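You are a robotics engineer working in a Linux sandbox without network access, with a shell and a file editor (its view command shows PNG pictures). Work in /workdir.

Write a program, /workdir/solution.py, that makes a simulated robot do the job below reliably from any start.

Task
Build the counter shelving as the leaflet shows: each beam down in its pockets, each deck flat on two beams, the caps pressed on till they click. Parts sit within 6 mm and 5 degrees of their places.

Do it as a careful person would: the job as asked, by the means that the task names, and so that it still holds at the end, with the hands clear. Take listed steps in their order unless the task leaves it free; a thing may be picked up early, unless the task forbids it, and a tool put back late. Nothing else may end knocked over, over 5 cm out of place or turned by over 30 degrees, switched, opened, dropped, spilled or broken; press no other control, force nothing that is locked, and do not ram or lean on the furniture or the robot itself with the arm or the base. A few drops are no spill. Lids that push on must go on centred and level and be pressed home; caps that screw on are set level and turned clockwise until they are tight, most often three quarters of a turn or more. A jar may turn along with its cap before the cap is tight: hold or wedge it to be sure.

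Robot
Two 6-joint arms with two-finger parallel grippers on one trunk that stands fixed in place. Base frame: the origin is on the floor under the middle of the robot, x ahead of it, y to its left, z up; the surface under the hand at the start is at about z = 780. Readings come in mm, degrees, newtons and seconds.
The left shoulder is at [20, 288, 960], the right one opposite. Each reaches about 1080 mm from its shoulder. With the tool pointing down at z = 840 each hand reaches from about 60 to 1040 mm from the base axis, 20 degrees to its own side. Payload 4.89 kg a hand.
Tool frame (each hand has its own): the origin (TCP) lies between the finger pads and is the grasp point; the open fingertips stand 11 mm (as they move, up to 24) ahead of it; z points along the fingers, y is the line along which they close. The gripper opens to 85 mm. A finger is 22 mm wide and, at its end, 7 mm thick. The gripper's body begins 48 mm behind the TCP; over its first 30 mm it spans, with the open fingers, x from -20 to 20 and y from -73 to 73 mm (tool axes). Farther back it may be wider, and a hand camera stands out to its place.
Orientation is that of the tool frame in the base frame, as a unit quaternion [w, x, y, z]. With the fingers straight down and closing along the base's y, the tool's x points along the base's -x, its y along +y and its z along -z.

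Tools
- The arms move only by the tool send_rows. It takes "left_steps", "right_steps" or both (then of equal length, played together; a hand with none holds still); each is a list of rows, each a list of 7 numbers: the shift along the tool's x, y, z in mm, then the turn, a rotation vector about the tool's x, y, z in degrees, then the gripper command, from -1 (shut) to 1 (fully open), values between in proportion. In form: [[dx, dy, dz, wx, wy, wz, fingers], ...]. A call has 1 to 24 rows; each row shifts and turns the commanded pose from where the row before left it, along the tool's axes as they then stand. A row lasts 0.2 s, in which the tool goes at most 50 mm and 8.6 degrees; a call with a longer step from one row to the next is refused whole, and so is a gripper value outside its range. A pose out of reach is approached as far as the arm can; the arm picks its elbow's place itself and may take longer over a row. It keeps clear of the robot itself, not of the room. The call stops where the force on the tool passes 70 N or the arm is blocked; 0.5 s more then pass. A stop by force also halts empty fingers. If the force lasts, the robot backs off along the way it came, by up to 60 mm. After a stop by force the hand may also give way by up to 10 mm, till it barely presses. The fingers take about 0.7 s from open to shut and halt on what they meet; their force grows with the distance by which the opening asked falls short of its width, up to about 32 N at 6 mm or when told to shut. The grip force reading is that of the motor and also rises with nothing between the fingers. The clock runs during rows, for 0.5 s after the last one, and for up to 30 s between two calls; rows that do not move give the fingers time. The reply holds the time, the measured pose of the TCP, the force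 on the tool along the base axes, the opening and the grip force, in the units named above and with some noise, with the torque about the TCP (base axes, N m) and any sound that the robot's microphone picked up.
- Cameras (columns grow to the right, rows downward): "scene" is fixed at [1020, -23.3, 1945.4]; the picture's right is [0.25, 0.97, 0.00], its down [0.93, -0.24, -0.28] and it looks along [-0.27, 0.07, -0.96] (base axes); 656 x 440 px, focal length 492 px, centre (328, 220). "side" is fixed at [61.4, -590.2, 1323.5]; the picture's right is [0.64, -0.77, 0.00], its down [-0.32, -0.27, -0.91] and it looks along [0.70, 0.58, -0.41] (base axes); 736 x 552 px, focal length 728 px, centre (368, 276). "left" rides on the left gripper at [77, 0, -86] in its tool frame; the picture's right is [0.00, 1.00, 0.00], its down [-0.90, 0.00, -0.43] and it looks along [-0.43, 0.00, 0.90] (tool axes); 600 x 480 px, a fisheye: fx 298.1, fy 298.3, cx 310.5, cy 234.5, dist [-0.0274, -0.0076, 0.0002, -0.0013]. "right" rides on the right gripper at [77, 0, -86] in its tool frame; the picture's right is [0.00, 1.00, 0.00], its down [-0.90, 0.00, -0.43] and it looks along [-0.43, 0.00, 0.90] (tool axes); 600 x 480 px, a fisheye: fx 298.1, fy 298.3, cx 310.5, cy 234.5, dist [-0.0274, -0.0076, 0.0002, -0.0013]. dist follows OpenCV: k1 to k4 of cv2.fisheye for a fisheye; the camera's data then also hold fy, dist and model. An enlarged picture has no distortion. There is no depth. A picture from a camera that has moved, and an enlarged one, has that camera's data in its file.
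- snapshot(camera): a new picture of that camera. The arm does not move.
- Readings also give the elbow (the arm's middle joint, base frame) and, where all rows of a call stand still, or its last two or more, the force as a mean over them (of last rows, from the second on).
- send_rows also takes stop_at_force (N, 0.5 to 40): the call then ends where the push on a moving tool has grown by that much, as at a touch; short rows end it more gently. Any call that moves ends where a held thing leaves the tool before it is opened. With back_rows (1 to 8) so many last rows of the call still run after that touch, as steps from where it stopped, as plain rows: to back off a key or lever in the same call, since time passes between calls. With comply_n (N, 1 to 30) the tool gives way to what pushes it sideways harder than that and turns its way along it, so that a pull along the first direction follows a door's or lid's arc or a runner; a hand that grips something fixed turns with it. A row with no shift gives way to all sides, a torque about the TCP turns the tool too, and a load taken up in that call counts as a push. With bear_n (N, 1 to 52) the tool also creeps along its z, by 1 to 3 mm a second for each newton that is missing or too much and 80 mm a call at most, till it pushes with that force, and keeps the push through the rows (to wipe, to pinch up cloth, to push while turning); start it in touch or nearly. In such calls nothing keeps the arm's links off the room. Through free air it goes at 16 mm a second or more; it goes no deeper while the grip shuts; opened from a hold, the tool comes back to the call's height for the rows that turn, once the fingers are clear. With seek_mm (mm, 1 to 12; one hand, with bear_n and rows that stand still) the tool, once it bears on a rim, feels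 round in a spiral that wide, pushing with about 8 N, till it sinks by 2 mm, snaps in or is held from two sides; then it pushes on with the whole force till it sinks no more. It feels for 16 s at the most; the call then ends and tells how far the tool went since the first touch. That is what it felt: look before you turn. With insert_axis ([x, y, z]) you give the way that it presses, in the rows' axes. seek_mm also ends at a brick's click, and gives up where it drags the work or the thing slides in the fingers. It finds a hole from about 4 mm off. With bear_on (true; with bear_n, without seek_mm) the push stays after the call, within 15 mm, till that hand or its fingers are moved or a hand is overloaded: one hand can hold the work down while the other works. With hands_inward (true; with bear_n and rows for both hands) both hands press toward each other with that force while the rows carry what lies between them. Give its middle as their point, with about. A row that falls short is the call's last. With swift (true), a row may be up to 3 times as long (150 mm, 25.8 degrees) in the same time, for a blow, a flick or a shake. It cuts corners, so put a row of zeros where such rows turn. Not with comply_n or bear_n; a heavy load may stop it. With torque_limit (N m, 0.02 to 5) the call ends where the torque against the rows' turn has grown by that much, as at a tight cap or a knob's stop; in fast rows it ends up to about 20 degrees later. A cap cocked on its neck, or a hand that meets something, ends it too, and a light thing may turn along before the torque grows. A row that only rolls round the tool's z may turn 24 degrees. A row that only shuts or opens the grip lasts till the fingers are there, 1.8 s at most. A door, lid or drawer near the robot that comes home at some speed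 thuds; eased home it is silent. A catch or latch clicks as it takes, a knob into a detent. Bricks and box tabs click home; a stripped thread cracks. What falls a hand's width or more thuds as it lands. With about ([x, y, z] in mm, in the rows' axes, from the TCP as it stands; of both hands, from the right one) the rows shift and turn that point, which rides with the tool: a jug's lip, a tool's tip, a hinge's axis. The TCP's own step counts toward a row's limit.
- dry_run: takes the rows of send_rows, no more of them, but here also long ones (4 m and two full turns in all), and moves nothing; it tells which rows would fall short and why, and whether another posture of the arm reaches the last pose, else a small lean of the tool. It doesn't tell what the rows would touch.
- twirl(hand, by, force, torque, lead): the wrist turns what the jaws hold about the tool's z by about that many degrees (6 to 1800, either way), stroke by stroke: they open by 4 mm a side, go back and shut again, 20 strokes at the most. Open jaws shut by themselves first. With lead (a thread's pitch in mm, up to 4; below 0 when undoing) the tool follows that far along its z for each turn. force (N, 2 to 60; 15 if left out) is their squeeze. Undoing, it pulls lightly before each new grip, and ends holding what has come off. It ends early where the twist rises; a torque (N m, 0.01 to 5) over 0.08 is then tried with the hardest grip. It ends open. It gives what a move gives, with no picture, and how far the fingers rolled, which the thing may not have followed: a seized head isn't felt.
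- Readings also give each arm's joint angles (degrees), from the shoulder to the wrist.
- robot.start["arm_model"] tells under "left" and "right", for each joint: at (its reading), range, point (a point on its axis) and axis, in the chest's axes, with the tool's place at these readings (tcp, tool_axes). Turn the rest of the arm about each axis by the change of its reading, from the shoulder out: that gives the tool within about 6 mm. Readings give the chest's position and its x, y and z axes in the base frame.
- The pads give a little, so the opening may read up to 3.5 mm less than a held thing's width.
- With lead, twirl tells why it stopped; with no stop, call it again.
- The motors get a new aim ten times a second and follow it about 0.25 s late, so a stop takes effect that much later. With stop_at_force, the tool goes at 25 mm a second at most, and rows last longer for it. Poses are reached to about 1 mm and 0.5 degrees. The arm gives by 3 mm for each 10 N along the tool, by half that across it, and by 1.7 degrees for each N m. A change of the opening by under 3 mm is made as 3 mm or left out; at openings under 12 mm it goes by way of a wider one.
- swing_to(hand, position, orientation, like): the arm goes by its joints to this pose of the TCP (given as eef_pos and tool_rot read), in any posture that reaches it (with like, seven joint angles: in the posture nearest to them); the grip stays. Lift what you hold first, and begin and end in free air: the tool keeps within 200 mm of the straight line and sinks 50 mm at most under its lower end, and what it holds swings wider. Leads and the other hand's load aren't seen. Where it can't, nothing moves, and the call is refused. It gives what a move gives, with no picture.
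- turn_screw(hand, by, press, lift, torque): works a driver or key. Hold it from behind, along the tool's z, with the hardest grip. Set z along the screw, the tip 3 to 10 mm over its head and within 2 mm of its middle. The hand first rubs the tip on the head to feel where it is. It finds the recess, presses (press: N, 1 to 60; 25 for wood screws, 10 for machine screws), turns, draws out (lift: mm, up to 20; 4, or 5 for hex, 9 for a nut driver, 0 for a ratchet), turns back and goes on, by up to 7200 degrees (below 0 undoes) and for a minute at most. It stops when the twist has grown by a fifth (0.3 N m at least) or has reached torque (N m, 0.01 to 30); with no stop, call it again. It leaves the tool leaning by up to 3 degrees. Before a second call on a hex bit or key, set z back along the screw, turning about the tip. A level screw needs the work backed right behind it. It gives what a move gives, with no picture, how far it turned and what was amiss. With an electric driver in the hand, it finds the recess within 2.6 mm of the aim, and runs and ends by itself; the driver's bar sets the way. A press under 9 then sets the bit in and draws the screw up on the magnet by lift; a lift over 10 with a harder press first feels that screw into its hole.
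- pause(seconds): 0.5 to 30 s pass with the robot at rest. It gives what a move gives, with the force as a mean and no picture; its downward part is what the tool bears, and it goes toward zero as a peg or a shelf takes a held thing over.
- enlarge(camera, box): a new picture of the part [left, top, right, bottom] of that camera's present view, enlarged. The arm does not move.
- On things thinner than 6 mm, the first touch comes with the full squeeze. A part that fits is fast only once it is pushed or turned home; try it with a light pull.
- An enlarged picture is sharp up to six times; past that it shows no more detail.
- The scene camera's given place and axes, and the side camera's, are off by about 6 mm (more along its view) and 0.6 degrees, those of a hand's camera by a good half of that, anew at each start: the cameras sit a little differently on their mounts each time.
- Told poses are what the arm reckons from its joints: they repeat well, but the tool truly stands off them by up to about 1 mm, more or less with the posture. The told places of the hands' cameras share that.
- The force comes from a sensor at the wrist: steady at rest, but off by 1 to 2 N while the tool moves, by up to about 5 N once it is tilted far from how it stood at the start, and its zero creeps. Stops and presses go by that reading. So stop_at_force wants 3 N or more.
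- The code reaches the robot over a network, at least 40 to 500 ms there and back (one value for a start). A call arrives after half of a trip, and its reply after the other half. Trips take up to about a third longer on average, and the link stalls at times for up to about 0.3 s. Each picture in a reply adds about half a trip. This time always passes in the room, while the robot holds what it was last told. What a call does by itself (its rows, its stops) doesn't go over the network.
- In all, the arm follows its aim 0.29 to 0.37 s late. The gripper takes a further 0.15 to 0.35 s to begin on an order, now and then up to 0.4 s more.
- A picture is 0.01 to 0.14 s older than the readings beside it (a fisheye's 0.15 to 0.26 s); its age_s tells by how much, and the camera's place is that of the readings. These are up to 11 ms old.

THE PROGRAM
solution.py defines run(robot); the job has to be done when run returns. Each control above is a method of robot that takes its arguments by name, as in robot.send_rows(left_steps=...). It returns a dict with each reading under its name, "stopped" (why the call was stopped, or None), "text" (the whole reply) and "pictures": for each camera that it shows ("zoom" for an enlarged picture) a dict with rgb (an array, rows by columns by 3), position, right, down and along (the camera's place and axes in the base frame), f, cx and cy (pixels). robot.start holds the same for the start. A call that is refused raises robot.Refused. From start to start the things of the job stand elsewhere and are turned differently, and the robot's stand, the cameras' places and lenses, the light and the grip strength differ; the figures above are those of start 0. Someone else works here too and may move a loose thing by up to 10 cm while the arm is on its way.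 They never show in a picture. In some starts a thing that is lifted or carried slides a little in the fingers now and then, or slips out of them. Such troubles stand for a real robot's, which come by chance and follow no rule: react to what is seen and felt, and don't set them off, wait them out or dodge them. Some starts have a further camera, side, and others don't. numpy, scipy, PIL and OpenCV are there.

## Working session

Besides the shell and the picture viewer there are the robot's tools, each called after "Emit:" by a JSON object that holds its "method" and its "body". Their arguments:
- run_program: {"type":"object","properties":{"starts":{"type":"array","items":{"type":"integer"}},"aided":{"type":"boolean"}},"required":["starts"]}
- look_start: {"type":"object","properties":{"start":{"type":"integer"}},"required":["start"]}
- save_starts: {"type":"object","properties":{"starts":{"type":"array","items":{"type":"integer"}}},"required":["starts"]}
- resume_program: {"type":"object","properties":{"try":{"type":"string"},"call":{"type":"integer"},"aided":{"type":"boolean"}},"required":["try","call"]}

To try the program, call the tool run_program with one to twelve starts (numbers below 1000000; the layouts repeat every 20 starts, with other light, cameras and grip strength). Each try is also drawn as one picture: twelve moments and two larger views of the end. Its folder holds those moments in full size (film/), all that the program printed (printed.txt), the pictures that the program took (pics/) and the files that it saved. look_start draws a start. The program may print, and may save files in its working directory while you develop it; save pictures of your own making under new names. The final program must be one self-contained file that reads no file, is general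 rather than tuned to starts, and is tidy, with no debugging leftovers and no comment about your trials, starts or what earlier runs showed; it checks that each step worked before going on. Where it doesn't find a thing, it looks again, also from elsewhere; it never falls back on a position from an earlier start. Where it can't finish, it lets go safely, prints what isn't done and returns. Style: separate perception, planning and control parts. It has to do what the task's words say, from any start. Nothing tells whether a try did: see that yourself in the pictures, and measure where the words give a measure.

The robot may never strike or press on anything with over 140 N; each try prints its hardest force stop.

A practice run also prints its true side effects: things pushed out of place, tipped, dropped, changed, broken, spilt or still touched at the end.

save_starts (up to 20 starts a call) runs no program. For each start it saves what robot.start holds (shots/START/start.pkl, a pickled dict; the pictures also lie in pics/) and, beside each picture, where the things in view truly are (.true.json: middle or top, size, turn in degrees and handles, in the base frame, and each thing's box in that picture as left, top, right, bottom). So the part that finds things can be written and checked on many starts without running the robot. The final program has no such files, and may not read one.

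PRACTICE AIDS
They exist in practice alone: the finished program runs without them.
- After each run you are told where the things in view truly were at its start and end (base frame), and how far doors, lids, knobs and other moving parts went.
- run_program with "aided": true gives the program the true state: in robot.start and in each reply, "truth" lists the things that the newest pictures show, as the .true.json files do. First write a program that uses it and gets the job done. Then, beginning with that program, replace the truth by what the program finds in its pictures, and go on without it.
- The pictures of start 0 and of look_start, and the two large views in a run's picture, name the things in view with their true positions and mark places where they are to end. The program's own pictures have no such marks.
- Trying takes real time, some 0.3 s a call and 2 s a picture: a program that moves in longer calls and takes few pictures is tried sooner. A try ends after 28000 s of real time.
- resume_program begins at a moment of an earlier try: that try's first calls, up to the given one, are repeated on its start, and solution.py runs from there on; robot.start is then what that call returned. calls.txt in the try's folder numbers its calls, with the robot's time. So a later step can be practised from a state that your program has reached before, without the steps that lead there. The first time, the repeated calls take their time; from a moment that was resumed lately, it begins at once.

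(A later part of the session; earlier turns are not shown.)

```bash
cd /workdir; cat src/h_plans.py
```

```text
# ---------------------------------------------------------------- planning: the scene and the places of the parts

TABLE = Shape("table", [block((BENCH_EDGE, 900), (-1300, 1300), (-400, -MAT_THICKNESS))])
TRUNK = Shape("trunk", [block((-200, 150), (-600, 600), (0, 830))])
ACROSS = rot(Z, 90)
LONGEST_LEVER = 70.0
COUNTS = {POST: 4, BEAM: 6, DECK: 3, CAP: 4}


class Scene:
    """What is known of the bench: the fixtures, the loose parts and the parts already built in."""

    def __init__(self, tray, stand, base):
        self.tray, self.stand, self.base = tray, stand, base
        self.table = Thing(TABLE, pose((*tray.at[:2], TABLE_Z + MAT_THICKNESS), tray.T[:3, :3]))
        self.loose, self.built, self.clutter = [], {}, None
        self.failures, self.unclicked, self.drag_goals = [], [], {}

    def things(self, *without):
        every = [self.tray, self.stand, self.base, *self.loose, *self.built.values()]
        return [thing for thing in every if thing and not any(thing is other for other in without)]

    def solids(self, *without):
        return Solids([self.table, Thing(TRUNK, np.eye(4)), *self.things(*without)], self.clutter)

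    def open_slots(self, *shapes):
        """The empty slots of the leaflet's first unfinished step, or of the first that takes one of these shapes."""
        steps = ([slot for slot in step if slot not in self.built and slot.shape in (shapes or COUNTS)] for step in leaflet())
        return next(filter(None, steps), [])

    def missing(self, shape):
        return COUNTS[shape] - sum(thing.shape is shape for thing in self.things())

    def failure_cost(self, T):
        """Grows with each time that the hand has failed near this pose."""
        return sum(25 for distance, angle in (gap(T, F) for F in self.failures) if distance < 18 and angle < 22)

    def level_under(self, points):
        """Height of the mat or the table under points, or None if they aren't all well within one of them."""
        around = padded(points, 6) * (1, 1, 0) + (TABLE_Z + 4) * Z
        on_mat = Solids.distances(Thing(MATS, self.table.T).planes(), around).min(1) <= 0
        if apply(inv(self.table.T), around)[:, 0].min() < BENCH_EDGE + 20 or on_mat.any() != on_mat.all():
            return None
        return TABLE_Z + MAT_THICKNESS * on_mat.all()

    def floats(self, part, *without):
        """Whether nothing that is known would bear a part in this pose."""
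        return self.solids(*without).clearance(part.spheres() - (0, 0, 4, 0), 1) > -0.5

    def shelving(self):
        return [self.base, *self.built.values()]

    def move_shelving(self, T):
        change = T @ inv(self.base.T)
        for thing in self.shelving():
            thing.T = change @ thing.T

    def posts_of(self, slot):
        """The standing posts that carry what goes into a slot, by their own slots."""
        return {other: post for other, post in self.built.items() if other.shape is POST and slot.shape is not POST
                and slot.i in (0, other.i) and slot.j in (0, other.j)}

    def seat(self, slot):
        """The pose of a slot, with the lean that its posts have."""
        local, posts = slot.local, self.posts_of(slot)
        if posts:
            up = (slot.local[2, 3] - POST_LENGTH / 2) * Z
            leans = np.array([apply(inv(self.base.T) @ post.T, up) - apply(other.local, up) for other, post in posts.items()])
            skew = 0.0 if slot.j else -np.mean(leans[:, 0] * [other.j for other in posts]) / SOCKET_Y
            local = pose(local[:3, 3] + leans.mean(0), rot(Z, math.degrees(skew)) @ local[:3, :3])
        return self.base.T @ local


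class Slot:
    """The place of one part in the shelving. i tells front (-1) or rear (1), j right (-1) or left (1)."""

    def __init__(self, shape, i=0, j=0, level=0):
        self.shape, self.i, self.j, self.level = shape, i, j, level
        floor = POCKET_FLOOR + level * LEVEL_PITCH
        height = {POST: POST_LENGTH / 2, BEAM: floor + BEAM_HEIGHT / 2, DECK: floor + BEAM_HEIGHT,
                  CAP: POST_LENGTH + CAP_ROOF - CAP_HEIGHT / 2}[shape]
        self.local = pose((i * SOCKET_X, j * SOCKET_Y, height), ACROSS)

    def __eq__(self, other):
        return str(self) == str(other)

    def __hash__(self):
        return hash(str(self))

    def __str__(self):
        words = [("front", "", "rear")[self.i + 1], ("right", "", "left")[self.j + 1], self.shape.kind]
        return " ".join(word for word in words if word) + (f" of level {self.level + 1}" if self.shape in (BEAM, DECK) else "")

    def routes(self):
        """Ways in, as shifts from the seat in the base plate's axes: from free air, over a hover, to the seat."""
        top = POST_LENGTH + 35 - self.local[2, 3]
        if self.shape is POST:
            return [[75 * Z, 41 * Z, 0 * Z]]
        if self.shape is DECK:
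            return [[top * Z, 16 * Z, 0 * Z]]
        if self.shape is CAP:
            return [[65 * Z, 24 * Z, 0 * Z]]
        inward, over = -self.i * X, 26 * Z
        return [[36 * inward + max(top, 50) * Z, 36 * inward + over, 15 * inward + over, over, 0 * Z],
                [-70 * inward + over, -15 * inward + over, over, 0 * Z]]


def leaflet():
    """The steps in the leaflet's order; the slots of one step may be filled in any order."""
    corners = [(1, 1), (1, -1), (-1, 1), (-1, -1)]
    steps = [[Slot(POST, i, j) for i, j in corners]]
    for level in range(3):
        steps += [[Slot(BEAM, i, 0, level) for i in (1, -1)], [Slot(DECK, 0, 0, level)]]
    return steps + [[Slot(CAP, i, j) for i, j in corners]]


# ---------------------------------------------------------------- planning: grasps

class Grasp:
    """A tool pose in a part's frame. A skew grasp turns the part as the fingers shut, to end as held."""

    def __init__(self, T, width, cost, spot, held=None, opening=None):
        self.T, self.width, self.cost, self.spot = T, width, cost, spot
        self.held = inv(T) if held is None else held
        self.opening = opening or width + 16

    def firm(self, part):
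        """Whether the fingers can hold the part against its weight without letting it swing."""
        return part.shape is not POST or np.linalg.norm(part.T[:2, :3] @ self.spot) < LONGEST_LEVER

    def skewed(self, axis, degrees):
        about = pose(self.spot) @ pose(rotation=rot(axis, degrees)) @ pose(-self.spot)
        opening = self.opening + 24 * math.tan(math.radians(abs(degrees)))
        return Grasp(about @ self.T, self.width, self.cost + 10 + abs(degrees), self.spot, self.held, opening)


def held_grasp(arm):
    """The grasp that a hand has on its load, as last seen."""
    return Grasp(inv(arm.load.T), round(arm.width + 1), 0.0, None)


def pinches(closing, width, approaches, spots, bites, tilts, cost=0.0):
    """Grasps whose pads reach a bite (mm) beyond a spot, for each tilt in the plane of the pads."""
    for approach, spot, bite, tilt, roll in itertools.product(approaches, spots, bites, tilts, (1, -1)):
        z = rot(closing, tilt) @ approach
        tip = spot + (bite - 11 * abs(math.sin(math.radians(tilt)))) * approach
        yield Grasp(pose(tip - fingertip(width) * z, axes_zy(z, roll * closing)), width,
                    cost + 0.6 * (max(bites) - bite) + 0.15 * min(np.linalg.norm(spot), 80) + 0.03 * abs(tilt), spot)


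def both(*values):
    return sorted({sign * value for value in values for sign in (1, -1)})


@functools.lru_cache(None)
def grasps_of(shape):
    if shape is POST:
        spots, tilts = [z * Z for z in (-116, -100, -84, -28, -19, -10, 47, 56, 65, 117)], both(0, 15, 30, 42, 54)
        grasps = [*pinches(X, 20, (Y, -Y), spots, (5, 10), tilts),
                  *pinches(Y, 14, (X, -X), spots + [z * Z for z in (-55, 0, 20, 95)], (3, 9), tilts),
                  *pinches(Y, 14, [-Z], [125 * Z], [30], both(0, 15, 30, 45))]
    elif shape is BEAM:
        spots = [x * X for x in both(0, 12, 24, 45, 70)]
        grasps = [*pinches(Y, 8, [-Z], spots, (1, 7), both(0, 12, 24, 40)),
                  *pinches(Y, 8, [Z], spots, (1, 7), both(0, 24)),
                  *pinches(Z, 22, (Y, -Y), spots, (2.5, 7), both(0, 12, 24), 10)]
    elif shape is DECK:
        grasps = [*pinches(X, 5, [-Z], [(0, y, 17) for y in both(0, 12, 24)], [9], both(0, 10, 20, 32, 45))]
    else:
        tilts = both(0, 15, 30, 45)
        grasps = [*pinches(Y, 20, (Z, -Z), [0 * Z], [5], tilts), *pinches(Y, 20, (X, -X), [0 * Z], (3, 9), tilts),
                  *pinches(X, 26, (Z, -Z), [0 * Z], [5], tilts, 2), *pinches(X, 26, (Y, -Y), [0 * Z], [6], tilts, 2),
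                  *pinches(Z, 18, (X, -X, Y, -Y), [0 * Z], [6], tilts, 8)]
    own = Solids([Thing(shape, np.eye(4))])
    return [g for g in grasps if own.clearance(moved(g.T, hand_spheres(g.width + 4))) > 1.2]


@functools.lru_cache(None)
def skew_grasps_of(shape):
    if shape is not POST:
        return []
    skews = [g.skewed(axis, degrees) for g in grasps_of(shape) for degrees in both(15) if abs(g.spot[2]) < LONGEST_LEVER
             for axis in (Z, np.cross(Z, g.T[:3, 1]))]
    own = Solids([Thing(shape, np.eye(4))])
    return [g for g in skews if own.clearance(moved(g.T, hand_spheres(round(g.opening)))) > 2.5]


SIGHTS = {POST: [(0, 0, -132)], BEAM: [(s * 98, 0, -14) for s in (-1, 1)],
          DECK: [(s * 84, t * 40, -8) for s in (-1, 1) for t in (-1, 1)], CAP: [(0, 0, -22)]}


@functools.lru_cache(None)
def sight_cost(shape, grasp):
    """Nothing if the hand's camera sees where the held part meets its seat."""
    points = apply(grasp.held, SIGHTS[shape])
    local = apply(inv(CAMERA_MOUNT), points)
    off = np.degrees(np.arctan2(np.linalg.norm(local[:, :2] * (0.8, 1), axis=1), local[:, 2]))
    off[Solids([Thing(hand_shape(grasp.width), np.eye(4))]).hide(CAMERA_MOUNT[:3, 3], points)] = 90
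    return float(np.clip(2 * (off.min() - 36), 0, 20))


class Pick:
    """A way to take a part: the arm, the grasp, the fingers' opening, and the tool's ways to it and out with it."""

    def __init__(self, arm, part, grasp, opening, cost):
        self.arm, self.part, self.grasp, self.opening, self.cost = arm, part, grasp, opening, cost
        self.back = self.lifts = None

    @property
    def T(self):
        return self.part.T @ self.grasp.T


class Placing:
    """A way to put a held part down: the part's poses along the route, and the slot if it has one."""

    def __init__(self, poses, cost, slot=None):
        self.poses, self.cost, self.slot = poses, cost, slot


def comfort_cost(q, kinematics):
    """Grows as a posture nears a joint's end, the stretched elbow or the wrist's dead point."""
    margin = np.minimum(q - kinematics.LOW, kinematics.HIGH - q)
    margin[4] = min(margin[4], q[4] - 14)
    return float(np.maximum(12 - margin, 0).sum())


def room_cost(room):
    return 1.5 * max(7 - room, 0) + 4 * max(2.5 - room, 0) if room > 0.5 else math.inf


RESTING = {POST: [(rot(X, s * 90), 7.0) for s in (1, -1)] + [(rot(Y, s * 90), 22.0) for s in (1, -1)],
           BEAM: [(np.eye(3), 11.0)] + [(rot(X, s * 90), 4.0) for s in (1, -1)], DECK: [(np.eye(3), DECK_CLEAT)],
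           CAP: [(np.eye(3), 9.0)] + [(rot(axis, s * 90), height) for axis, height in ((X, 10.0), (Y, 13.0)) for s in (1, -1)]}


class Planner:
    """Chooses grasps and routes for one part among the other things of the scene."""

    def __init__(self, scene, part, arms):
        self.scene, self.part, self.arms, self.slots = scene, part, arms, scene.open_slots(part.shape)
        self.solids, self.fixed = scene.solids(part), scene.solids(part, *scene.loose)
        self.near = Solids([t for t in scene.things(part) if t is not scene.tray] + [Thing(FITTINGS, scene.tray.T)], scene.clutter)
        self.floor = Solids([scene.table, Thing(MATS, scene.tray.T)])
        self.insertions = {}

    def supposing(self, T):
        """The same planner, were the part to lie at another pose."""
        other = copy.copy(self)
        other.part = Thing(self.part.shape, T)
        return other

    def space(self, arm, opening, load=None):
        return Space(arm.kinematics, self.solids, arm.parked_other, opening, load)

    def hand_room(self, T, opening):
        """The hand's clearance, where a finger's width over the table is as good as plenty."""
        hand = moved(T, hand_spheres(round(opening)))
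        low = self.floor.clearance(hand, 10)
        return min(self.near.clearance(hand, 10), 10 if low > 1 else low - 1)

    def reachable(self, grasps):
        """Yields a pick for each grasp that an arm can reach and shut."""
        for grasp in grasps:
            T = self.part.T @ grasp.T
            if T[2, 2] > 0.1 or T[2, 3] - 100 * T[2, 2] < TABLE_Z + 40 or not grasp.firm(self.part):
                continue
            postures = [(arm, arm.kinematics.posture(T)) for arm in self.arms]
            postures = [(arm, q) for arm, q in postures if q is not None]
            shut = self.hand_room(T, grasp.width) if postures else -1
            if shut > 0.5:
                cost, opening = min((room_cost(min(shut, self.hand_room(T, grasp.opening - less))) + 1.5 * less, grasp.opening - less)
                                    for less in (0, 8))
                cost += grasp.cost + 8 * max(0.6 + T[2, 2], 0) + self.scene.failure_cost(T)
                yield from (Pick(arm, self.part, grasp, opening, cost + comfort_cost(q, arm.kinematics)) for arm, q in postures if cost < 1e3)

    def picks(self, grasps):
        return sorted(self.reachable(grasps), key=lambda pick: pick.cost)

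    def complete(self, pick):
        """Finds the way to the grasp and the way out with the part. Tells whether there are such."""
        if pick.lifts is None:
            space, T = self.space(pick.arm, pick.opening), pick.T
            within = np.eye(3) - np.outer(T[:3, 1], T[:3, 1])
            ways = [unit(within @ side - T[:3, 2]) for side in (0 * Z, Z, 0.6 * T[:3, 0], -0.6 * T[:3, 0])]
            backs = (far * way for far in (70, 35) for way in ways)
            pick.back = next((back for back in backs if self.passable(space, [T, shifted(T, back)], pick.opening, 0.5)), None)
            pick.lifts = [] if pick.back is None else self.way_out(pick, self.solids)
            if pick.back is not None and not pick.lifts:
                pick.lifts, pick.cost = self.way_out(pick, self.fixed), pick.cost + 40
        return bool(pick.lifts)

    def passable(self, space, poses, opening, need):
        """Whether the arm can follow straight lines through tool poses with that much room for the hand."""
        for A, B in zip(poses, poses[1:]):
            postures = space.line(A, B, 12.0)
            if postures is None or min(space.arm_room(q) for q in postures[::3] + postures[-1:]) < 3:
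                return False
            if any(self.hand_room(blend(A, B, t), opening) < need for t in np.linspace(0, 1, len(postures))):
                return False
        return True

    def way_out(self, pick, obstacles):
        """Tool poses that bring the part from where it lies, past the obstacles, into free air."""
        T, grasp = pick.T, pick.grasp
        load = Thing(self.part.shape, grasp.held)
        space, body = self.space(pick.arm, grasp.width, load), moved(T, load.spheres())
        need, clutter = min(obstacles.clearance(body), 0) - 1.0, self.scene.clutter
        berth = np.minimum(clutter.gaps(body), 12) - 4
        if need < -9:
            return []

        @functools.lru_cache(None)
        def clear(a, b):
            shifts = np.linspace((*a, 0), (*b, 0), 2 + int(math.dist(a, b) / 8))[:0:-1]
            return all(obstacles.clearance(body + shift, 5) > need and (clutter.gaps(body + shift) > berth).all() for shift in shifts)

        home = unit((pick.arm.shoulder - T[:3, 3]) * (1, 1, 0))
        along = (T @ grasp.held)[:3, :3] @ LENGTHS.get(self.part.shape, X)
        along = along * np.sign(along @ (T[:3, 3] - (T @ grasp.held)[:3, 3] - 100 * T[:3, 2]))
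        routes = [[60 * Z], [15 * Z, 60 * Z + 25 * home], [10 * Z, 50 * Z + 60 * home]]
        for far in (30, 70, 120, 180, 250):
            for way in (along, home, -Y, Y, unit(home - Y), unit(home + Y)):
                routes += [[up * Z, up * Z + far * way, 60 * Z + far * way + 20 * home] for up in (4, 18, 45)]
        for route in routes:
            poses, corners = [shifted(T, shift) for shift in route], [(0, 0, 0), *map(tuple, route)]
            if all(map(clear, corners, corners[1:])) and space.load_room(poses[-1], 10) > 8 \
                    and self.passable(space, [T, *poses], grasp.width, 0.3):
                pick.cost += 0.04 * np.linalg.norm(route[-1])
                return poses
        return []

    def placing(self, arm, grasp, poses, cost, slot=None):
        """The placing through these poses of the part, if hand and arm have room for it; else None."""
        tools, opening = [P @ inv(grasp.held) for P in poses], grasp.width + 12
        space = self.space(arm, opening)
        q = space.posture(tools[-1])
        room = -1 if q is None else self.hand_room(tools[-1], opening)
        if room < 1 or not self.passable(space, tools, grasp.width, 2.0 if slot else 0.5):
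            return None
        if not self.passable(space, [tools[-1], tools[-1] @ pose(-30 * Z)], opening, 1):
            return None
        return Placing(poses, cost + room_cost(room) + comfort_cost(q, arm.kinematics) + self.scene.failure_cost(tools[-1]), slot)

    def insertion(self, arm, grasp):
        """The best way to build the part in with this grasp, or None."""
        if (arm, grasp) not in self.insertions:
            found = []
            for rank, slot in enumerate(self.slots):
                seat = self.scene.seat(slot)
                for symmetry, route in itertools.product(slot.shape.symmetries, slot.routes()):
                    poses = [shifted(seat, self.scene.base.T[:3, :3] @ shift) @ symmetry for shift in route]
                    found.append(self.placing(arm, grasp, poses, 7 * rank + sight_cost(slot.shape, grasp), slot))
            self.insertions[arm, grasp] = min(filter(None, found), key=lambda placing: placing.cost, default=None)
        return self.insertions[arm, grasp]

    def direct(self, grasps, limit=np.inf):
        """The best pick whose grasp also builds the part in, with the cost of both, or None."""
        best = None
        for pick in self.picks(grasps):
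            if pick.cost + sight_cost(self.part.shape, pick.grasp) < limit:
                placing = self.insertion(pick.arm, pick.grasp)
                if placing and pick.cost + placing.cost < limit and self.complete(pick) and pick.cost + placing.cost < limit:
                    best, limit = pick, pick.cost + placing.cost
        return best and (limit, best)

    def free_places(self):
        """The poses in which the part can rest elsewhere: first those with much room around, the nearest first."""
        shape, shelving, found = self.part.shape, Solids(self.scene.shelving()), []
        middle = self.scene.tray.at[1]
        for spot in sheet((560, 940), (middle - 700, middle + 700), 45):
            if self.near.clearance(np.array([[*spot[:2], TABLE_Z + 16, 6.0]])) < 8:
                continue
            for (R, height), yaw in itertools.product(RESTING[shape], range(0, 360, 30)):
                T = pose(spot + height * Z, rot(Z, yaw) @ R)
                level = self.scene.level_under(apply(T, shape.solids[0]))
                if level:
                    body = moved(shifted(T, level * Z), shape.spheres[::3])
                    room = min(self.near.clearance(body, 26), shelving.clearance(body, 78) / 3)
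                    if room > 9:
                        found.append((np.linalg.norm((spot - self.part.at)[:2]) - 25 * room + 15 * height, shifted(T, level * Z)))
        return [T for _, T in sorted(found, key=lambda place: place[0])]

    def put_downs(self, arm, grasp, drop=0.0):
        """Yields ways to lay the part down with this grasp."""
        placings = (self.placing(arm, grasp, [shifted(T, 45 * Z), shifted(T, drop * Z)], 0.0) for T in self.free_places)
        return (placing for placing in placings if placing and placing.cost < 15)

    def staging(self, arm, grasp):
        """The put-down after which the part is best taken again to be built in, or None."""
        best, lowest = None, np.inf
        for count, placing in enumerate(itertools.islice(self.put_downs(arm, grasp), 0, 200, 5)):
            plan = self.supposing(placing.poses[-1]).direct(grasps_of(self.part.shape), min(lowest, 70))
            cost = plan[0] if plan else 100 - 20 * placing.poses[-1][2, 2]
            if cost < lowest:
                best, lowest = placing, cost
            if lowest < 25 + 2 * count:
                break
        return best or next(self.put_downs(arm, grasp, 6.0), None)

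    def removal(self, grasps):
        """The best pick after which the part can be laid down elsewhere, with its cost, or None."""
        picks = (pick for pick in self.picks(grasps)[:50] if any(self.put_downs(pick.arm, pick.grasp)) and self.complete(pick))
        return min(((pick.cost, pick) for pick in itertools.islice(picks, 5)), key=lambda option: option[0], default=None)
```

```bash
cd /workdir; cat src/h_shifts.py src/n_handle.py
```

```text
# ---------------------------------------------------------------- planning: drawing a part within reach

PRESS_SPOTS = {POST: [z * Z for z in both(0, 25, 50, 75, 95, 112)], BEAM: [x * X for x in both(0, 35, 70)], CAP: [0 * Z], DECK: []}
PUSH_SPOTS = {POST: [z * Z for z in both(0, 38, 75, 113)], BEAM: [x * X for x in both(0, 60)], CAP: [0 * Z],
              DECK: [(0, y, 20) for y in both(0, 24)] + [(x, y, 2) for x in both(0, 55) for y in both(28)]}
GYRATION = {POST: 110.0, BEAM: 80.0, DECK: 70.0, CAP: 12.0}
FINGERTIP_CORNERS = np.vstack([box(11, 6.6, (fingertip(0),) * 2), box(7.5, 12.5, (fingertip(0) - 6,) * 2)])
DRAG_STEP = 15.0


class Drag:
    """A way to move a part along with the shut fingertips, pressed on its top or set against its side."""

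    def __init__(self, arm, part, tools, end, pressed, goals):
        self.arm, self.part, self.tools, self.end, self.pressed, self.goals, self.cost = arm, part, tools, end, pressed, goals, 0.0


def trailed(part, contact, step, count):
    """Yields the poses of a part that is drawn along by one point, step by step."""
    T, local = part.T, apply(inv(part.T), contact)
    for _ in range(count):
        point = apply(T, local)
        lever = (point - T[:3, 3]) * (1, 1, 0)
        turn = math.degrees(np.cross(lever, step)[2] / (GYRATION[part.shape] ** 2 + lever @ lever))
        T = pose(point + step, rot(Z, turn)) @ pose(-point) @ T
        yield T


class DragPlanner(Planner):
    """Finds how to draw a part that no grasp can lift toward a place where one can."""

    def marks(self, T):
        corners = self.part.shape.solids[0]
        return apply(T, corners[[0, 7]])[:, :2].ravel()

    def goals(self, poses):
        """The marks of poses, and a toll for lying far out."""
        return np.array([self.marks(T) for T in poses]), np.array([0.8 * max(T[0, 3] - 960, 0) for T in poses])

    def remaining(self, T, goals):
        marks, tolls = goals
        return np.sort(np.linalg.norm(marks - self.marks(T), axis=1) / math.sqrt(2) + tolls)[:4].mean()

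    def blocked(self, obstacles):
        """A test of whether the part, moved to another pose, runs into the obstacles or comes close to the clutter."""
        spheres, clutter = self.part.shape.spheres[::1 + len(self.part.shape.spheres) // 90], self.scene.clutter
        start = moved(self.part.T, spheres)
        slope = np.ptp(np.sort(apply(self.part.T, self.part.shape.solids[0])[:, 2])[:4])
        rise = (slope > 3) * min(slope, MAT_THICKNESS) * Z
        least, berth = np.minimum(obstacles.gaps(start), 0) - 3, np.minimum(clutter.gaps(start), 25) - 5
        return lambda T: (obstacles.gaps(moved(shifted(T, rise), spheres)) < least).any() or (clutter.gaps(moved(T, spheres)) < berth).any()

    def handy_poses(self, side):
        """The nearest poses to its left (1) or right (-1) from which the part can be lifted with ease."""
        part, blocked = self.part, self.blocked(self.fixed)
        grasps = [g for g in grasps_of(part.shape) if (part.T @ g.T)[2, 2] < -0.5 and g.firm(part)]
        grasps = sorted(grasps, key=lambda g: g.cost)[:90]
        poses = [pose(part.at + shift * (1, side, 1), rot(Z, yaw) @ part.T[:3, :3])
                 for shift in sheet((-320, 160), (0, 440), 40) for yaw in range(-120, 121, 20)]
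        poses.sort(key=lambda T: self.remaining(part.T, self.goals([T])))

        def handy(T):
            if any(blocked(blend(part.T, T, t)) for t in (1, 0.5, 0.25, 0.75)) or blocked(shifted(T, 45 * Z)):
                return False
            if self.fixed.clearance(Thing(part.shape, T).spheres() + (0, 0, 5, 0), 3) < 2:
                return False
            there = self.supposing(T)
            easy = (pick for pick in there.reachable(grasps) if pick.cost - pick.grasp.cost < 3 and self.hand_room(shifted(pick.T, 40 * Z), pick.opening) > 9)
            return any(there.complete(pick) and len(pick.lifts) < 3 for pick in itertools.islice(easy, 3))

        return list(itertools.islice(filter(handy, poses[:1200]), 12))

    def contacts(self):
        """The points of the part's surface that the fingertips may take it by, each with the way into the surface."""
        part, found = self.part, {}
        level = [sign * unit(axis * (1, 1, 0)) for axis in part.T[:3, :3].T if abs(axis[2]) < 0.5 for sign in (1, -1)]
        for spot, way in [*itertools.product(PRESS_SPOTS[part.shape], [-Z]), *itertools.product(PUSH_SPOTS[part.shape], level)]:
            outside = apply(part.T, spot) - 300 * way
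            depth = Solids([part]).entry(outside, way[None])[0]
            if depth < 300:
                found[tuple(np.round(np.r_[(outside + depth * way) / 12, way]))] = outside + depth * way, way
        return list(found.values())

    def touches(self, arm, contact, way):
        """Tool poses that set the shut fingertips on a point of the surface, each with its cost and the pose just before it."""
        outward, own, pressed = contact - arm.shoulder, Solids([self.part]), way[2] < 0
        fingers = hand_spheres(0)[hand_spheres(0)[:, 2] > -40]
        for swing, pitch, roll in itertools.product(range(-90, 91, 15), (18, 27, 38, 52, 70), both(15, 45, 75)):
            R = rot(Z, math.degrees(math.atan2(outward[1], outward[0])) + swing) @ rot(Y, pitch + 90) @ rot(Z, roll + 180)
            tips = FINGERTIP_CORNERS @ R.T
            T = before = pose(contact - tips[tips[:, 2].argmin()] - 3.0 * (not pressed) * Z, R)
            if arm.kinematics.posture(T) is None:
                continue
            if not pressed:
                backs = np.arange(0, 50, 4.0)
                gaps = own.gaps((moved(T, fingers) - backs[:, None, None] * np.r_[way, 0]).reshape(-1, 4)).reshape(len(backs), -1).min(1)
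                T, before = (shifted(T, -backs[np.argmax(gaps > least)] * way) for least in (-1.0, 4.0))
            q = arm.kinematics.posture(before)
            room = -1 if q is None or q[2] < 10 else self.hand_room(before, 0)
            if room > 2 and own.clearance(moved(before, hand_spheres(0)), 5) > (-1.5 if pressed else 3.5) and self.space(arm, 0).arm_room(q) > 4:
                cost = 2 * room_cost(room) + comfort_cost(q, arm.kinematics) + 0.1 * abs(roll) + self.scene.failure_cost(before)
                yield cost + 0.1 * abs(pitch - 45), arm, before, T

    def ploughing(self):
        """What it costs to move the part from one pose to the next, for shoving other parts, above all away from the arms."""
        others = Solids([other for other in self.scene.loose if other is not self.part])
        spheres = self.part.shape.spheres[::1 + len(self.part.shape.spheres) // 90]
        least = np.minimum(others.gaps(moved(self.part.T, spheres)), 4) - 2
        outward = unit(min(((self.part.at - arm.shoulder) * (1, 1, 0) for arm in self.arms), key=np.linalg.norm))

        def toll(before, after):
            shoving = spheres[others.gaps(moved(after, spheres)) < least, :3]
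            return 6 + 4 * max(((apply(after, shoving) - apply(before, shoving)) @ outward).max(), 0) if len(shoving) else 0
        return toll

    def strokes(self, contact, way, goals):
        """Straight draws of one point that bring the part nearer to the goals: the cost, step, count and end pose."""
        blocked, ploughing, start = self.blocked(self.fixed), self.ploughing(), self.remaining(self.part.T, goals)
        for bearing in range(0, 360, 15):
            step, toll, best, before = DRAG_STEP * rot(Z, bearing) @ X, 0.0, 5.0, self.part.T
            lever = (contact - self.part.at) @ unit(step)
            for count, T in enumerate(trailed(self.part, contact, step, 14), 1):
                gain = start - self.remaining(T, goals)
                glancing = not way[2] and angle_between(T[:3, :3] @ self.part.T[:3, :3].T @ way, step) > 33
                if gain < best - 25 or glancing or blocked(T):
                    break
                toll, before = toll + ploughing(before, T) + 0.01 * max(-lever, 0), T
                if gain - toll > best:
                    best = gain - toll
                    yield 0.7 * start - best * (0.75 if way[2] else 1), step, count, T

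    def drag(self):
        """The draw that gains most, with its cost, or None. It keeps to the goals of the last one while that gains."""
        earlier = self.scene.drag_goals.get(self.part)
        return earlier and self.drag_toward([earlier]) or self.drag_toward([self.goals(poses) for poses in map(self.handy_poses, (1, -1)) if poses])

    def drag_toward(self, choices):
        options = []
        for contact, way in self.contacts() if choices else ():
            strokes = [(cost, goals, *rest) for goals in choices for cost, *rest in self.strokes(contact, way, goals)]
            touches = sorted((touch for arm in self.arms if strokes for touch in self.touches(arm, contact, way)), key=lambda touch: touch[0])
            options += [(0.6 * awkward + cost, way[2] < 0, *touch, *stroke)
                        for cost, *stroke in strokes for awkward, *touch in touches[:4] + touches[4::1 + len(touches) // 8]]
        for cost, pressed, arm, before, T, goals, step, count, end in sorted(options, key=lambda option: option[0]):
            tools = [before] + [shifted(T, k * step) for k in range(1, count + 1)]
            q = arm.kinematics.posture(tools[-1])
            if q is not None and q[2] > 10 and self.hand_room(tools[-1], 0) > 2 \
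                    and self.passable(self.space(arm, 0), [shifted(before, 12 * Z), before, tools[-1], shifted(tools[-1], 12 * Z)], 0, 2):
                return cost, Drag(arm, self.part, tools, end, pressed, goals)
        return None


# ---------------------------------------------------------------- planning: the next move

def next_move(scene, arms, parts):
    """What is best done next with one of these parts: a pick to build it in or to lay it elsewhere, or a drag; or None."""
    planners = [DragPlanner(scene, part, arms) for part in parts]

    def direct(planner):
        # Beams that lie on their side suit only some of the slots, so they are used when they can be.
        plan = planner.direct(grasps_of(planner.part.shape))
        return plan and (plan[0] - 30 * (planner.part.shape is BEAM and planner.part.T[2, 2] < 0.7), plan[1])

    def removal(planner):
        shape = planner.part.shape
        plan = planner.removal(grasps_of(shape)) or planner.removal(skew_grasps_of(shape))
        return plan and (plan[0] + 45, plan[1])

    def drag(planner):
        plan = planner.drag()
        return plan and (90 + 0.01 * plan[0], plan[1])

    cost, move = np.inf, None
    for kind, least in ((direct, 0), (removal, 50), (drag, 95)):
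        if cost > least:
            cost, move = min([(cost, move), *filter(None, map(kind, planners))], key=lambda plan: plan[0])
    if move:
        move.cost = cost
    return move


def in_the_way(scene, parts):
    """The other loose parts that lie close to these."""
    wanted = Solids(parts)
    return [other for other in scene.loose if other not in parts and wanted.clearance(other.spheres()) < 25]


def fingertip_press(scene, arms, point):
    """The arm and the tool pose that best set the shut fingertips on a point from above."""
    options = []
    for arm, yaw in itertools.product(arms, range(0, 360, 30)):
        T = pose(point + fingertip(0) * Z, rot(Z, yaw) @ rot(Y, 180))
        q = arm.kinematics.posture(T)
        if q is not None and Space(arm.kinematics, scene.solids(), arm.parked_other, 0).room(arm.kinematics.posture(shifted(T, 9 * Z))) > 5:
            options.append((comfort_cost(q, arm.kinematics) + 0.01 * sweep(arm.resting, q) + scene.failure_cost(T), arm, T))
    if not options:
        raise Trouble("no hand can press there")
    return min(options, key=lambda option: option[0])[1:]


# ---------------------------------------------------------------- control: handling parts

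ENTRY = {POST: SOCKET_DEPTH, BEAM: POCKET_HEIGHT, DECK: DECK_CLEAT, CAP: CAP_HEIGHT - CAP_ROOF}
DRAG_PRESS, GIVE = 8.0, 0.5


class Handler:
    """Takes parts, draws them nearer, lays them down and builds them in."""

    def __init__(self, rig, lookout):
        self.rig, self.lookout = rig, lookout

    @property
    def scene(self):
        return self.lookout.scene

    def travel(self, arm, T, opening=None):
        solids = self.scene.solids()
        arm.other.park(solids)
        if opening is not None:
            arm.back_off(solids)
            arm.set_opening(opening)
        q = arm.kinematics.posture(T)
        if q is None or not arm.go(q, solids):
            raise Trouble(f"the {arm.side} arm has no way there")

    @contextlib.contextmanager
    def attempt(self, arm, T):
        """Notes a failure at the tool pose T, and then backs the hand out the way it came."""
        try:
            yield
        except Trouble:
            self.scene.failures.append(T)
            arm.retrace()
            raise

    def take(self, pick):
        arm, part, planned = pick.arm, pick.part, pick.T
        with self.attempt(arm, planned):
            self.travel(arm, shifted(planned, pick.back), pick.opening)
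        self.lookout.glance(part, arm)
        T = pick.T
        with self.attempt(arm, T):
            arm.reach(shifted(T, 28 * unit(pick.back)), 14.0)
            stopped = arm.reach(T, 5.0, stop_at_force=6)
            log("approach", stopped, inv(T) @ arm.T, arm.force)
            if stopped and gap(arm.T, T)[0] > 3:
                raise Trouble(f"the fingers met something on the way to a {part.shape.kind}")
            self.lift(pick, [shifted(P, T[:3, 3] - planned[:3, 3]) for P in pick.lifts])
        self.lookout.find_load(arm, self.lookout.pictures_of(arm, padded(arm.held().spheres()[:, :3], 25)))

    def lift(self, pick, poses):
        """Shuts the fingers on a part and draws it out; puts it back if it doesn't come."""
        arm, part, grasp, mark = pick.arm, pick.part, pick.grasp, len(pick.arm.trail)
        try:
            arm.set_opening(0)
            log("shut", arm.width, grasp.width, arm.force, arm.reading("gripper_force"))
            if not -4.0 < arm.width - grasp.width < 5.0:
                raise Trouble(f"the fingers didn't shut on a {part.shape.kind}")
            self.scene.loose.remove(part)
            arm.load, arm.grip = Thing(part.shape, grasp.held), arm.width
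            for P in poses:
                arm.creep(P, 12.0)
            log("lifted", arm.width, arm.force)
            if not -4.0 < arm.width - grasp.width < 1.5:
                raise Trouble(f"a {part.shape.kind} lies askew in the fingers")
        except Lost:
            raise
        except Trouble:
            arm.retrace(mark)
            if arm.load:
                self.scene.loose.append(part)
            arm.load = None
            arm.set_opening(pick.opening)
            raise

    def release(self, arm):
        arm.load = None
        arm.set_opening(arm.width + 14)
        arm.straight(arm.aim @ pose(-30 * Z), 5.0, 1, stop_at_force=8)
        arm.trail = []

    def put_down(self, arm, placing):
        above, down = (P @ inv(arm.load.T) for P in placing.poses)
        with self.attempt(arm, down):
            self.travel(arm, above)
            self.lookout.find_load(arm, self.lookout.pictures_of(arm, padded(arm.held().spheres()[:, :3], 25)))
            down = placing.poses[-1] @ inv(arm.load.T)
            arm.creep(shifted(down, 35 * Z))
            stopped = arm.reach(shifted(down, -10 * Z), 4.0, stop_at_force=5)
            log("put down", stopped, arm.T[2, 3] - down[2, 3])
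            if arm.T[2, 3] - down[2, 3] > 15:
                raise Trouble(f"something lies where a {arm.load.shape.kind} was to go")
        self.scene.loose.append(arm.held())
        self.release(arm)

    def drag(self, drag):
        """Moves a part along with the shut fingertips. Returns the pose that it should then have."""
        arm, part, planned = drag.arm, drag.part, drag.part.T
        with self.attempt(arm, drag.tools[0]):
            self.travel(arm, shifted(drag.tools[0], 12 * Z), 0)
        self.lookout.glance(part, arm)
        tools = [shifted(T, (part.at - planned[:3, 3]) * (1, 1, 0)) for T in drag.tools]
        with self.attempt(arm, drag.tools[0]):
            arm.creep(shifted(tools[0], 10 * Z))
            done = self.draw(arm, tools) if drag.pressed else self.push(arm, tools)
        arm.straight(shifted(arm.T, 12 * Z - 6 * (not drag.pressed) * unit(tools[-1][:3, 3] - tools[0][:3, 3])), 5.0, 1, stop_at_force=8)
        self.scene.failures.append(drag.tools[0])
        self.scene.drag_goals[part] = drag.goals
        return blend(planned, drag.end, done)

    def draw(self, arm, tools):
        """Presses on a part from above and keeps that press along the tool poses. Returns the share of the way that it held."""
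        arm.rest()
        unloaded = arm.force
        stopped = arm.reach(shifted(tools[0], -12 * Z), 2.0, 1, stop_at_force=3)
        log("touch", bool(stopped), arm.T[:3, 3] - tools[0][:3, 3], arm.force - unloaded)
        if not stopped:
            raise Trouble("the fingertips didn't meet the part that they were to draw")
        arm.straight(shifted(arm.aim, -DRAG_PRESS * GIVE * Z), 2.0, 2)
        level = arm.T[2, 3]
        for done, (A, B) in enumerate(zip(tools, tools[1:])):
            push = arm.force - unloaded
            log("  drag", done, arm.T[:3, 3] - tools[0][:3, 3], push)
            rise = np.clip(0.7 * GIVE * (push[2] - DRAG_PRESS), -3, 3)
            if np.linalg.norm(push[:2]) > 12 or arm.T[2, 3] < level - 7 \
                    or arm.straight(shifted(arm.aim, B[:3, 3] - A[:3, 3] + rise * Z), 5.0, 2, stop_at_force=14):
                return max(done - 1, 0) / (len(tools) - 1)
        return 1.0

    def push(self, arm, tools):
        """Sets the fingertips down beside a part and pushes it along. Returns the share of the way that it went."""
        if arm.reach(tools[0], 2.0, 1, stop_at_force=4):
            if arm.T[2, 3] > tools[0][2, 3] + 3:
                raise Trouble("the fingertips met something beside the part that they were to push")
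            arm.straight(shifted(arm.T, 2 * Z), 2.0, 1)
        way = (tools[-1][:3, 3] - tools[0][:3, 3]) * (1, 1, 0)
        stopped = arm.straight(shifted(arm.aim, way), 5.0, 2, stop_at_force=8)
        log("push", bool(stopped), arm.T[:3, 3] - tools[0][:3, 3], way, arm.force)
        return float(np.clip((arm.T[:3, 3] - tools[0][:3, 3]) @ way / (way @ way), 0, 1))

    def look_at_work(self, arm, watched, close):
        """Pictures of the shelving and the held part, by the working hand and by the one that watches."""
        whole, spots = [thing.corners() for thing in self.scene.shelving()], []
        if arm.load:
            held = arm.held()
            whole.append(padded(held.spheres()[::4, :3], 15))
            spots = [padded(spot, 22) for spot in apply(held.T, SIGHTS[held.shape]) if close and arm.sees(spot)]
        return (self.lookout.pictures_of(arm, np.vstack(whole), *spots[:1]),
                self.lookout.pictures_of(arm.other, np.vstack(whole)) if watched else [])

    def locate(self, arm, slot, watched, close):
        """Finds the shelving and the held part anew."""
        views, side_views = self.look_at_work(arm, watched, close)
        self.lookout.find_shelving(views, side_views, [arm.held()])
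        if not self.lookout.find_load(arm, views + side_views):
            raise Trouble(f"the {slot} isn't where the fingers took it")

    def align(self, arm, slot, offsets, grip, watched, close):
        """Brings the held part to the first of the poses, given from its seat, that were planned for this grip."""
        for _ in range(3):
            self.locate(arm, slot, watched, close)
            poses = [self.scene.seat(slot) @ offset for offset in offsets]
            slid = np.greater(gap(inv(grip), inv(arm.load.T)), (2.5, 1.5)).any()
            if slid and not Planner(self.scene, arm.held(), [arm]).placing(arm, held_grasp(arm), poses, 0.0, slot):
                raise Trouble(f"the {slot} has slid too far in the fingers")
            distance, angle = gap(arm.held().T, poses[0])
            log("align", poses[0][:3, 3] - arm.held().at, angle, slid)
            arm.creep(poses[0] @ inv(arm.load.T), 5.0, 4.0)
            if distance < 2.5 and angle < 1.5:
                return

    def descend(self, arm, slot, offset, watched):
        """Lowers the held part onto its seat, with more force only once it has entered. Tells whether it got there."""
        def height():
            return arm.held().at[2] - (self.scene.seat(slot) @ offset)[2, 3]

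        margin = 4 if slot.shape is CAP else 2.5
        for force in (6, 12, 20):
            stopped = arm.reach(shifted(self.scene.seat(slot) @ offset, -7 * Z) @ inv(arm.load.T), 3.0, 1, stop_at_force=force)
            log("descend", force, bool(stopped), arm.held().at - (self.scene.seat(slot) @ offset)[:3, 3], arm.force, arm.reading("wrist_torque"))
            if abs(height()) > margin and force < 20:
                self.locate(arm, slot, watched, False)
                log("  then", height())
            if not stopped or height() < margin or height() > ENTRY[slot.shape] - 4:
                break
        if not stopped:
            arm.straight(arm.T, 5.0, 1)
        return -4 < height() < margin

    def press(self, arm, most):
        """Presses straight down, harder step by step, till a click is heard. Tells whether there was one."""
        start, heard = arm.aim, len(self.rig.sounds)
        for depth in np.arange(2.5, 40, 2.5):
            stopped = arm.straight(shifted(start, -depth * Z), 2.5, 2)
            log("  press", depth, arm.T[2, 3] - start[2, 3], arm.force, self.rig.sounds[heard:])
            if stopped or self.clicked(heard) or arm.force[2] > most or arm.T[2, 3] < start[2, 3] - 12:
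                break
        arm.straight(arm.T, 5.0, 2)
        return self.clicked(heard)

    def clicked(self, since):
        return any("snap" in sound or "click" in sound for sound in self.rig.sounds[since:])

    def insert(self, arm, placing):
        slot, heard, grip = placing.slot, len(self.rig.sounds), arm.load.T
        offsets = [inv(self.scene.seat(slot)) @ P for P in placing.poses]
        tools = [P @ inv(arm.load.T) for P in placing.poses]
        with self.attempt(arm, tools[-1]):
            self.travel(arm, tools[0])
            points = np.vstack([apply(placing.poses[k], WATCHED[slot.shape]) for k in (0, -2, -1)])
            watched = self.lookout.watch(arm, [tools[-1] @ pose(-45 * Z), *tools], points)
            log("watched", watched, (arm.other.T @ CAMERA_MOUNT)[:3, 3] - placing.poses[-1][:3, 3])
            self.align(arm, slot, offsets, grip, watched, False)
            for k in range(1, len(offsets) - 1):
                arm.creep(self.scene.seat(slot) @ offsets[k] @ inv(arm.load.T), 5.0)
                self.align(arm, slot, offsets[k:], grip, watched, True)
            for retries in (2, 1, 0):
                mark = len(arm.trail)
                if self.descend(arm, slot, offsets[-1], watched):
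                    break
                if not retries:
                    raise Trouble(f"the {slot} doesn't go in")
                arm.retrace(mark)
                self.align(arm, slot, offsets[-2:], grip, watched, True)
        if slot.shape is CAP and not self.clicked(heard):
            self.press(arm, 36)
        self.release(arm)
        views, side_views = self.look_at_work(arm, watched, False)
        self.lookout.find_shelving(views, side_views, [Thing(slot.shape, self.scene.seat(slot) @ offsets[-1])])
        seat = self.scene.seat(slot) @ offsets[-1]
        if not self.lookout.seated(slot, seat, views + side_views):
            raise Trouble(f"the {slot} isn't in its place")
        self.scene.built[slot] = Thing(slot.shape, seat)
        if slot.shape is CAP and not self.clicked(heard):
            self.scene.unclicked.append(slot)

    def press_home(self, slot):
        """Presses a cap that sits on its post with the shut fingertips. Tells whether it clicked."""
        top = apply(self.scene.built[slot].T, CAP_HEIGHT / 2 * Z)
        arm, T = fingertip_press(self.scene, self.lookout.free_arms, top)
        with self.attempt(arm, T):
            self.travel(arm, shifted(T, 25 * Z), 0)
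            self.lookout.find_shelving(self.look_at_work(arm, False, False)[0])
            T = shifted(T, apply(self.scene.built[slot].T, CAP_HEIGHT / 2 * Z) - top)
            arm.creep(shifted(T, 12 * Z))
            if not arm.reach(shifted(T, -8 * Z), 3.0, 1, stop_at_force=5):
                raise Trouble(f"the fingertips didn't meet the {slot}")
            clicked = self.press(arm, 56)
        arm.straight(shifted(arm.aim, 30 * Z), 10.0, 1)
        return clicked
```

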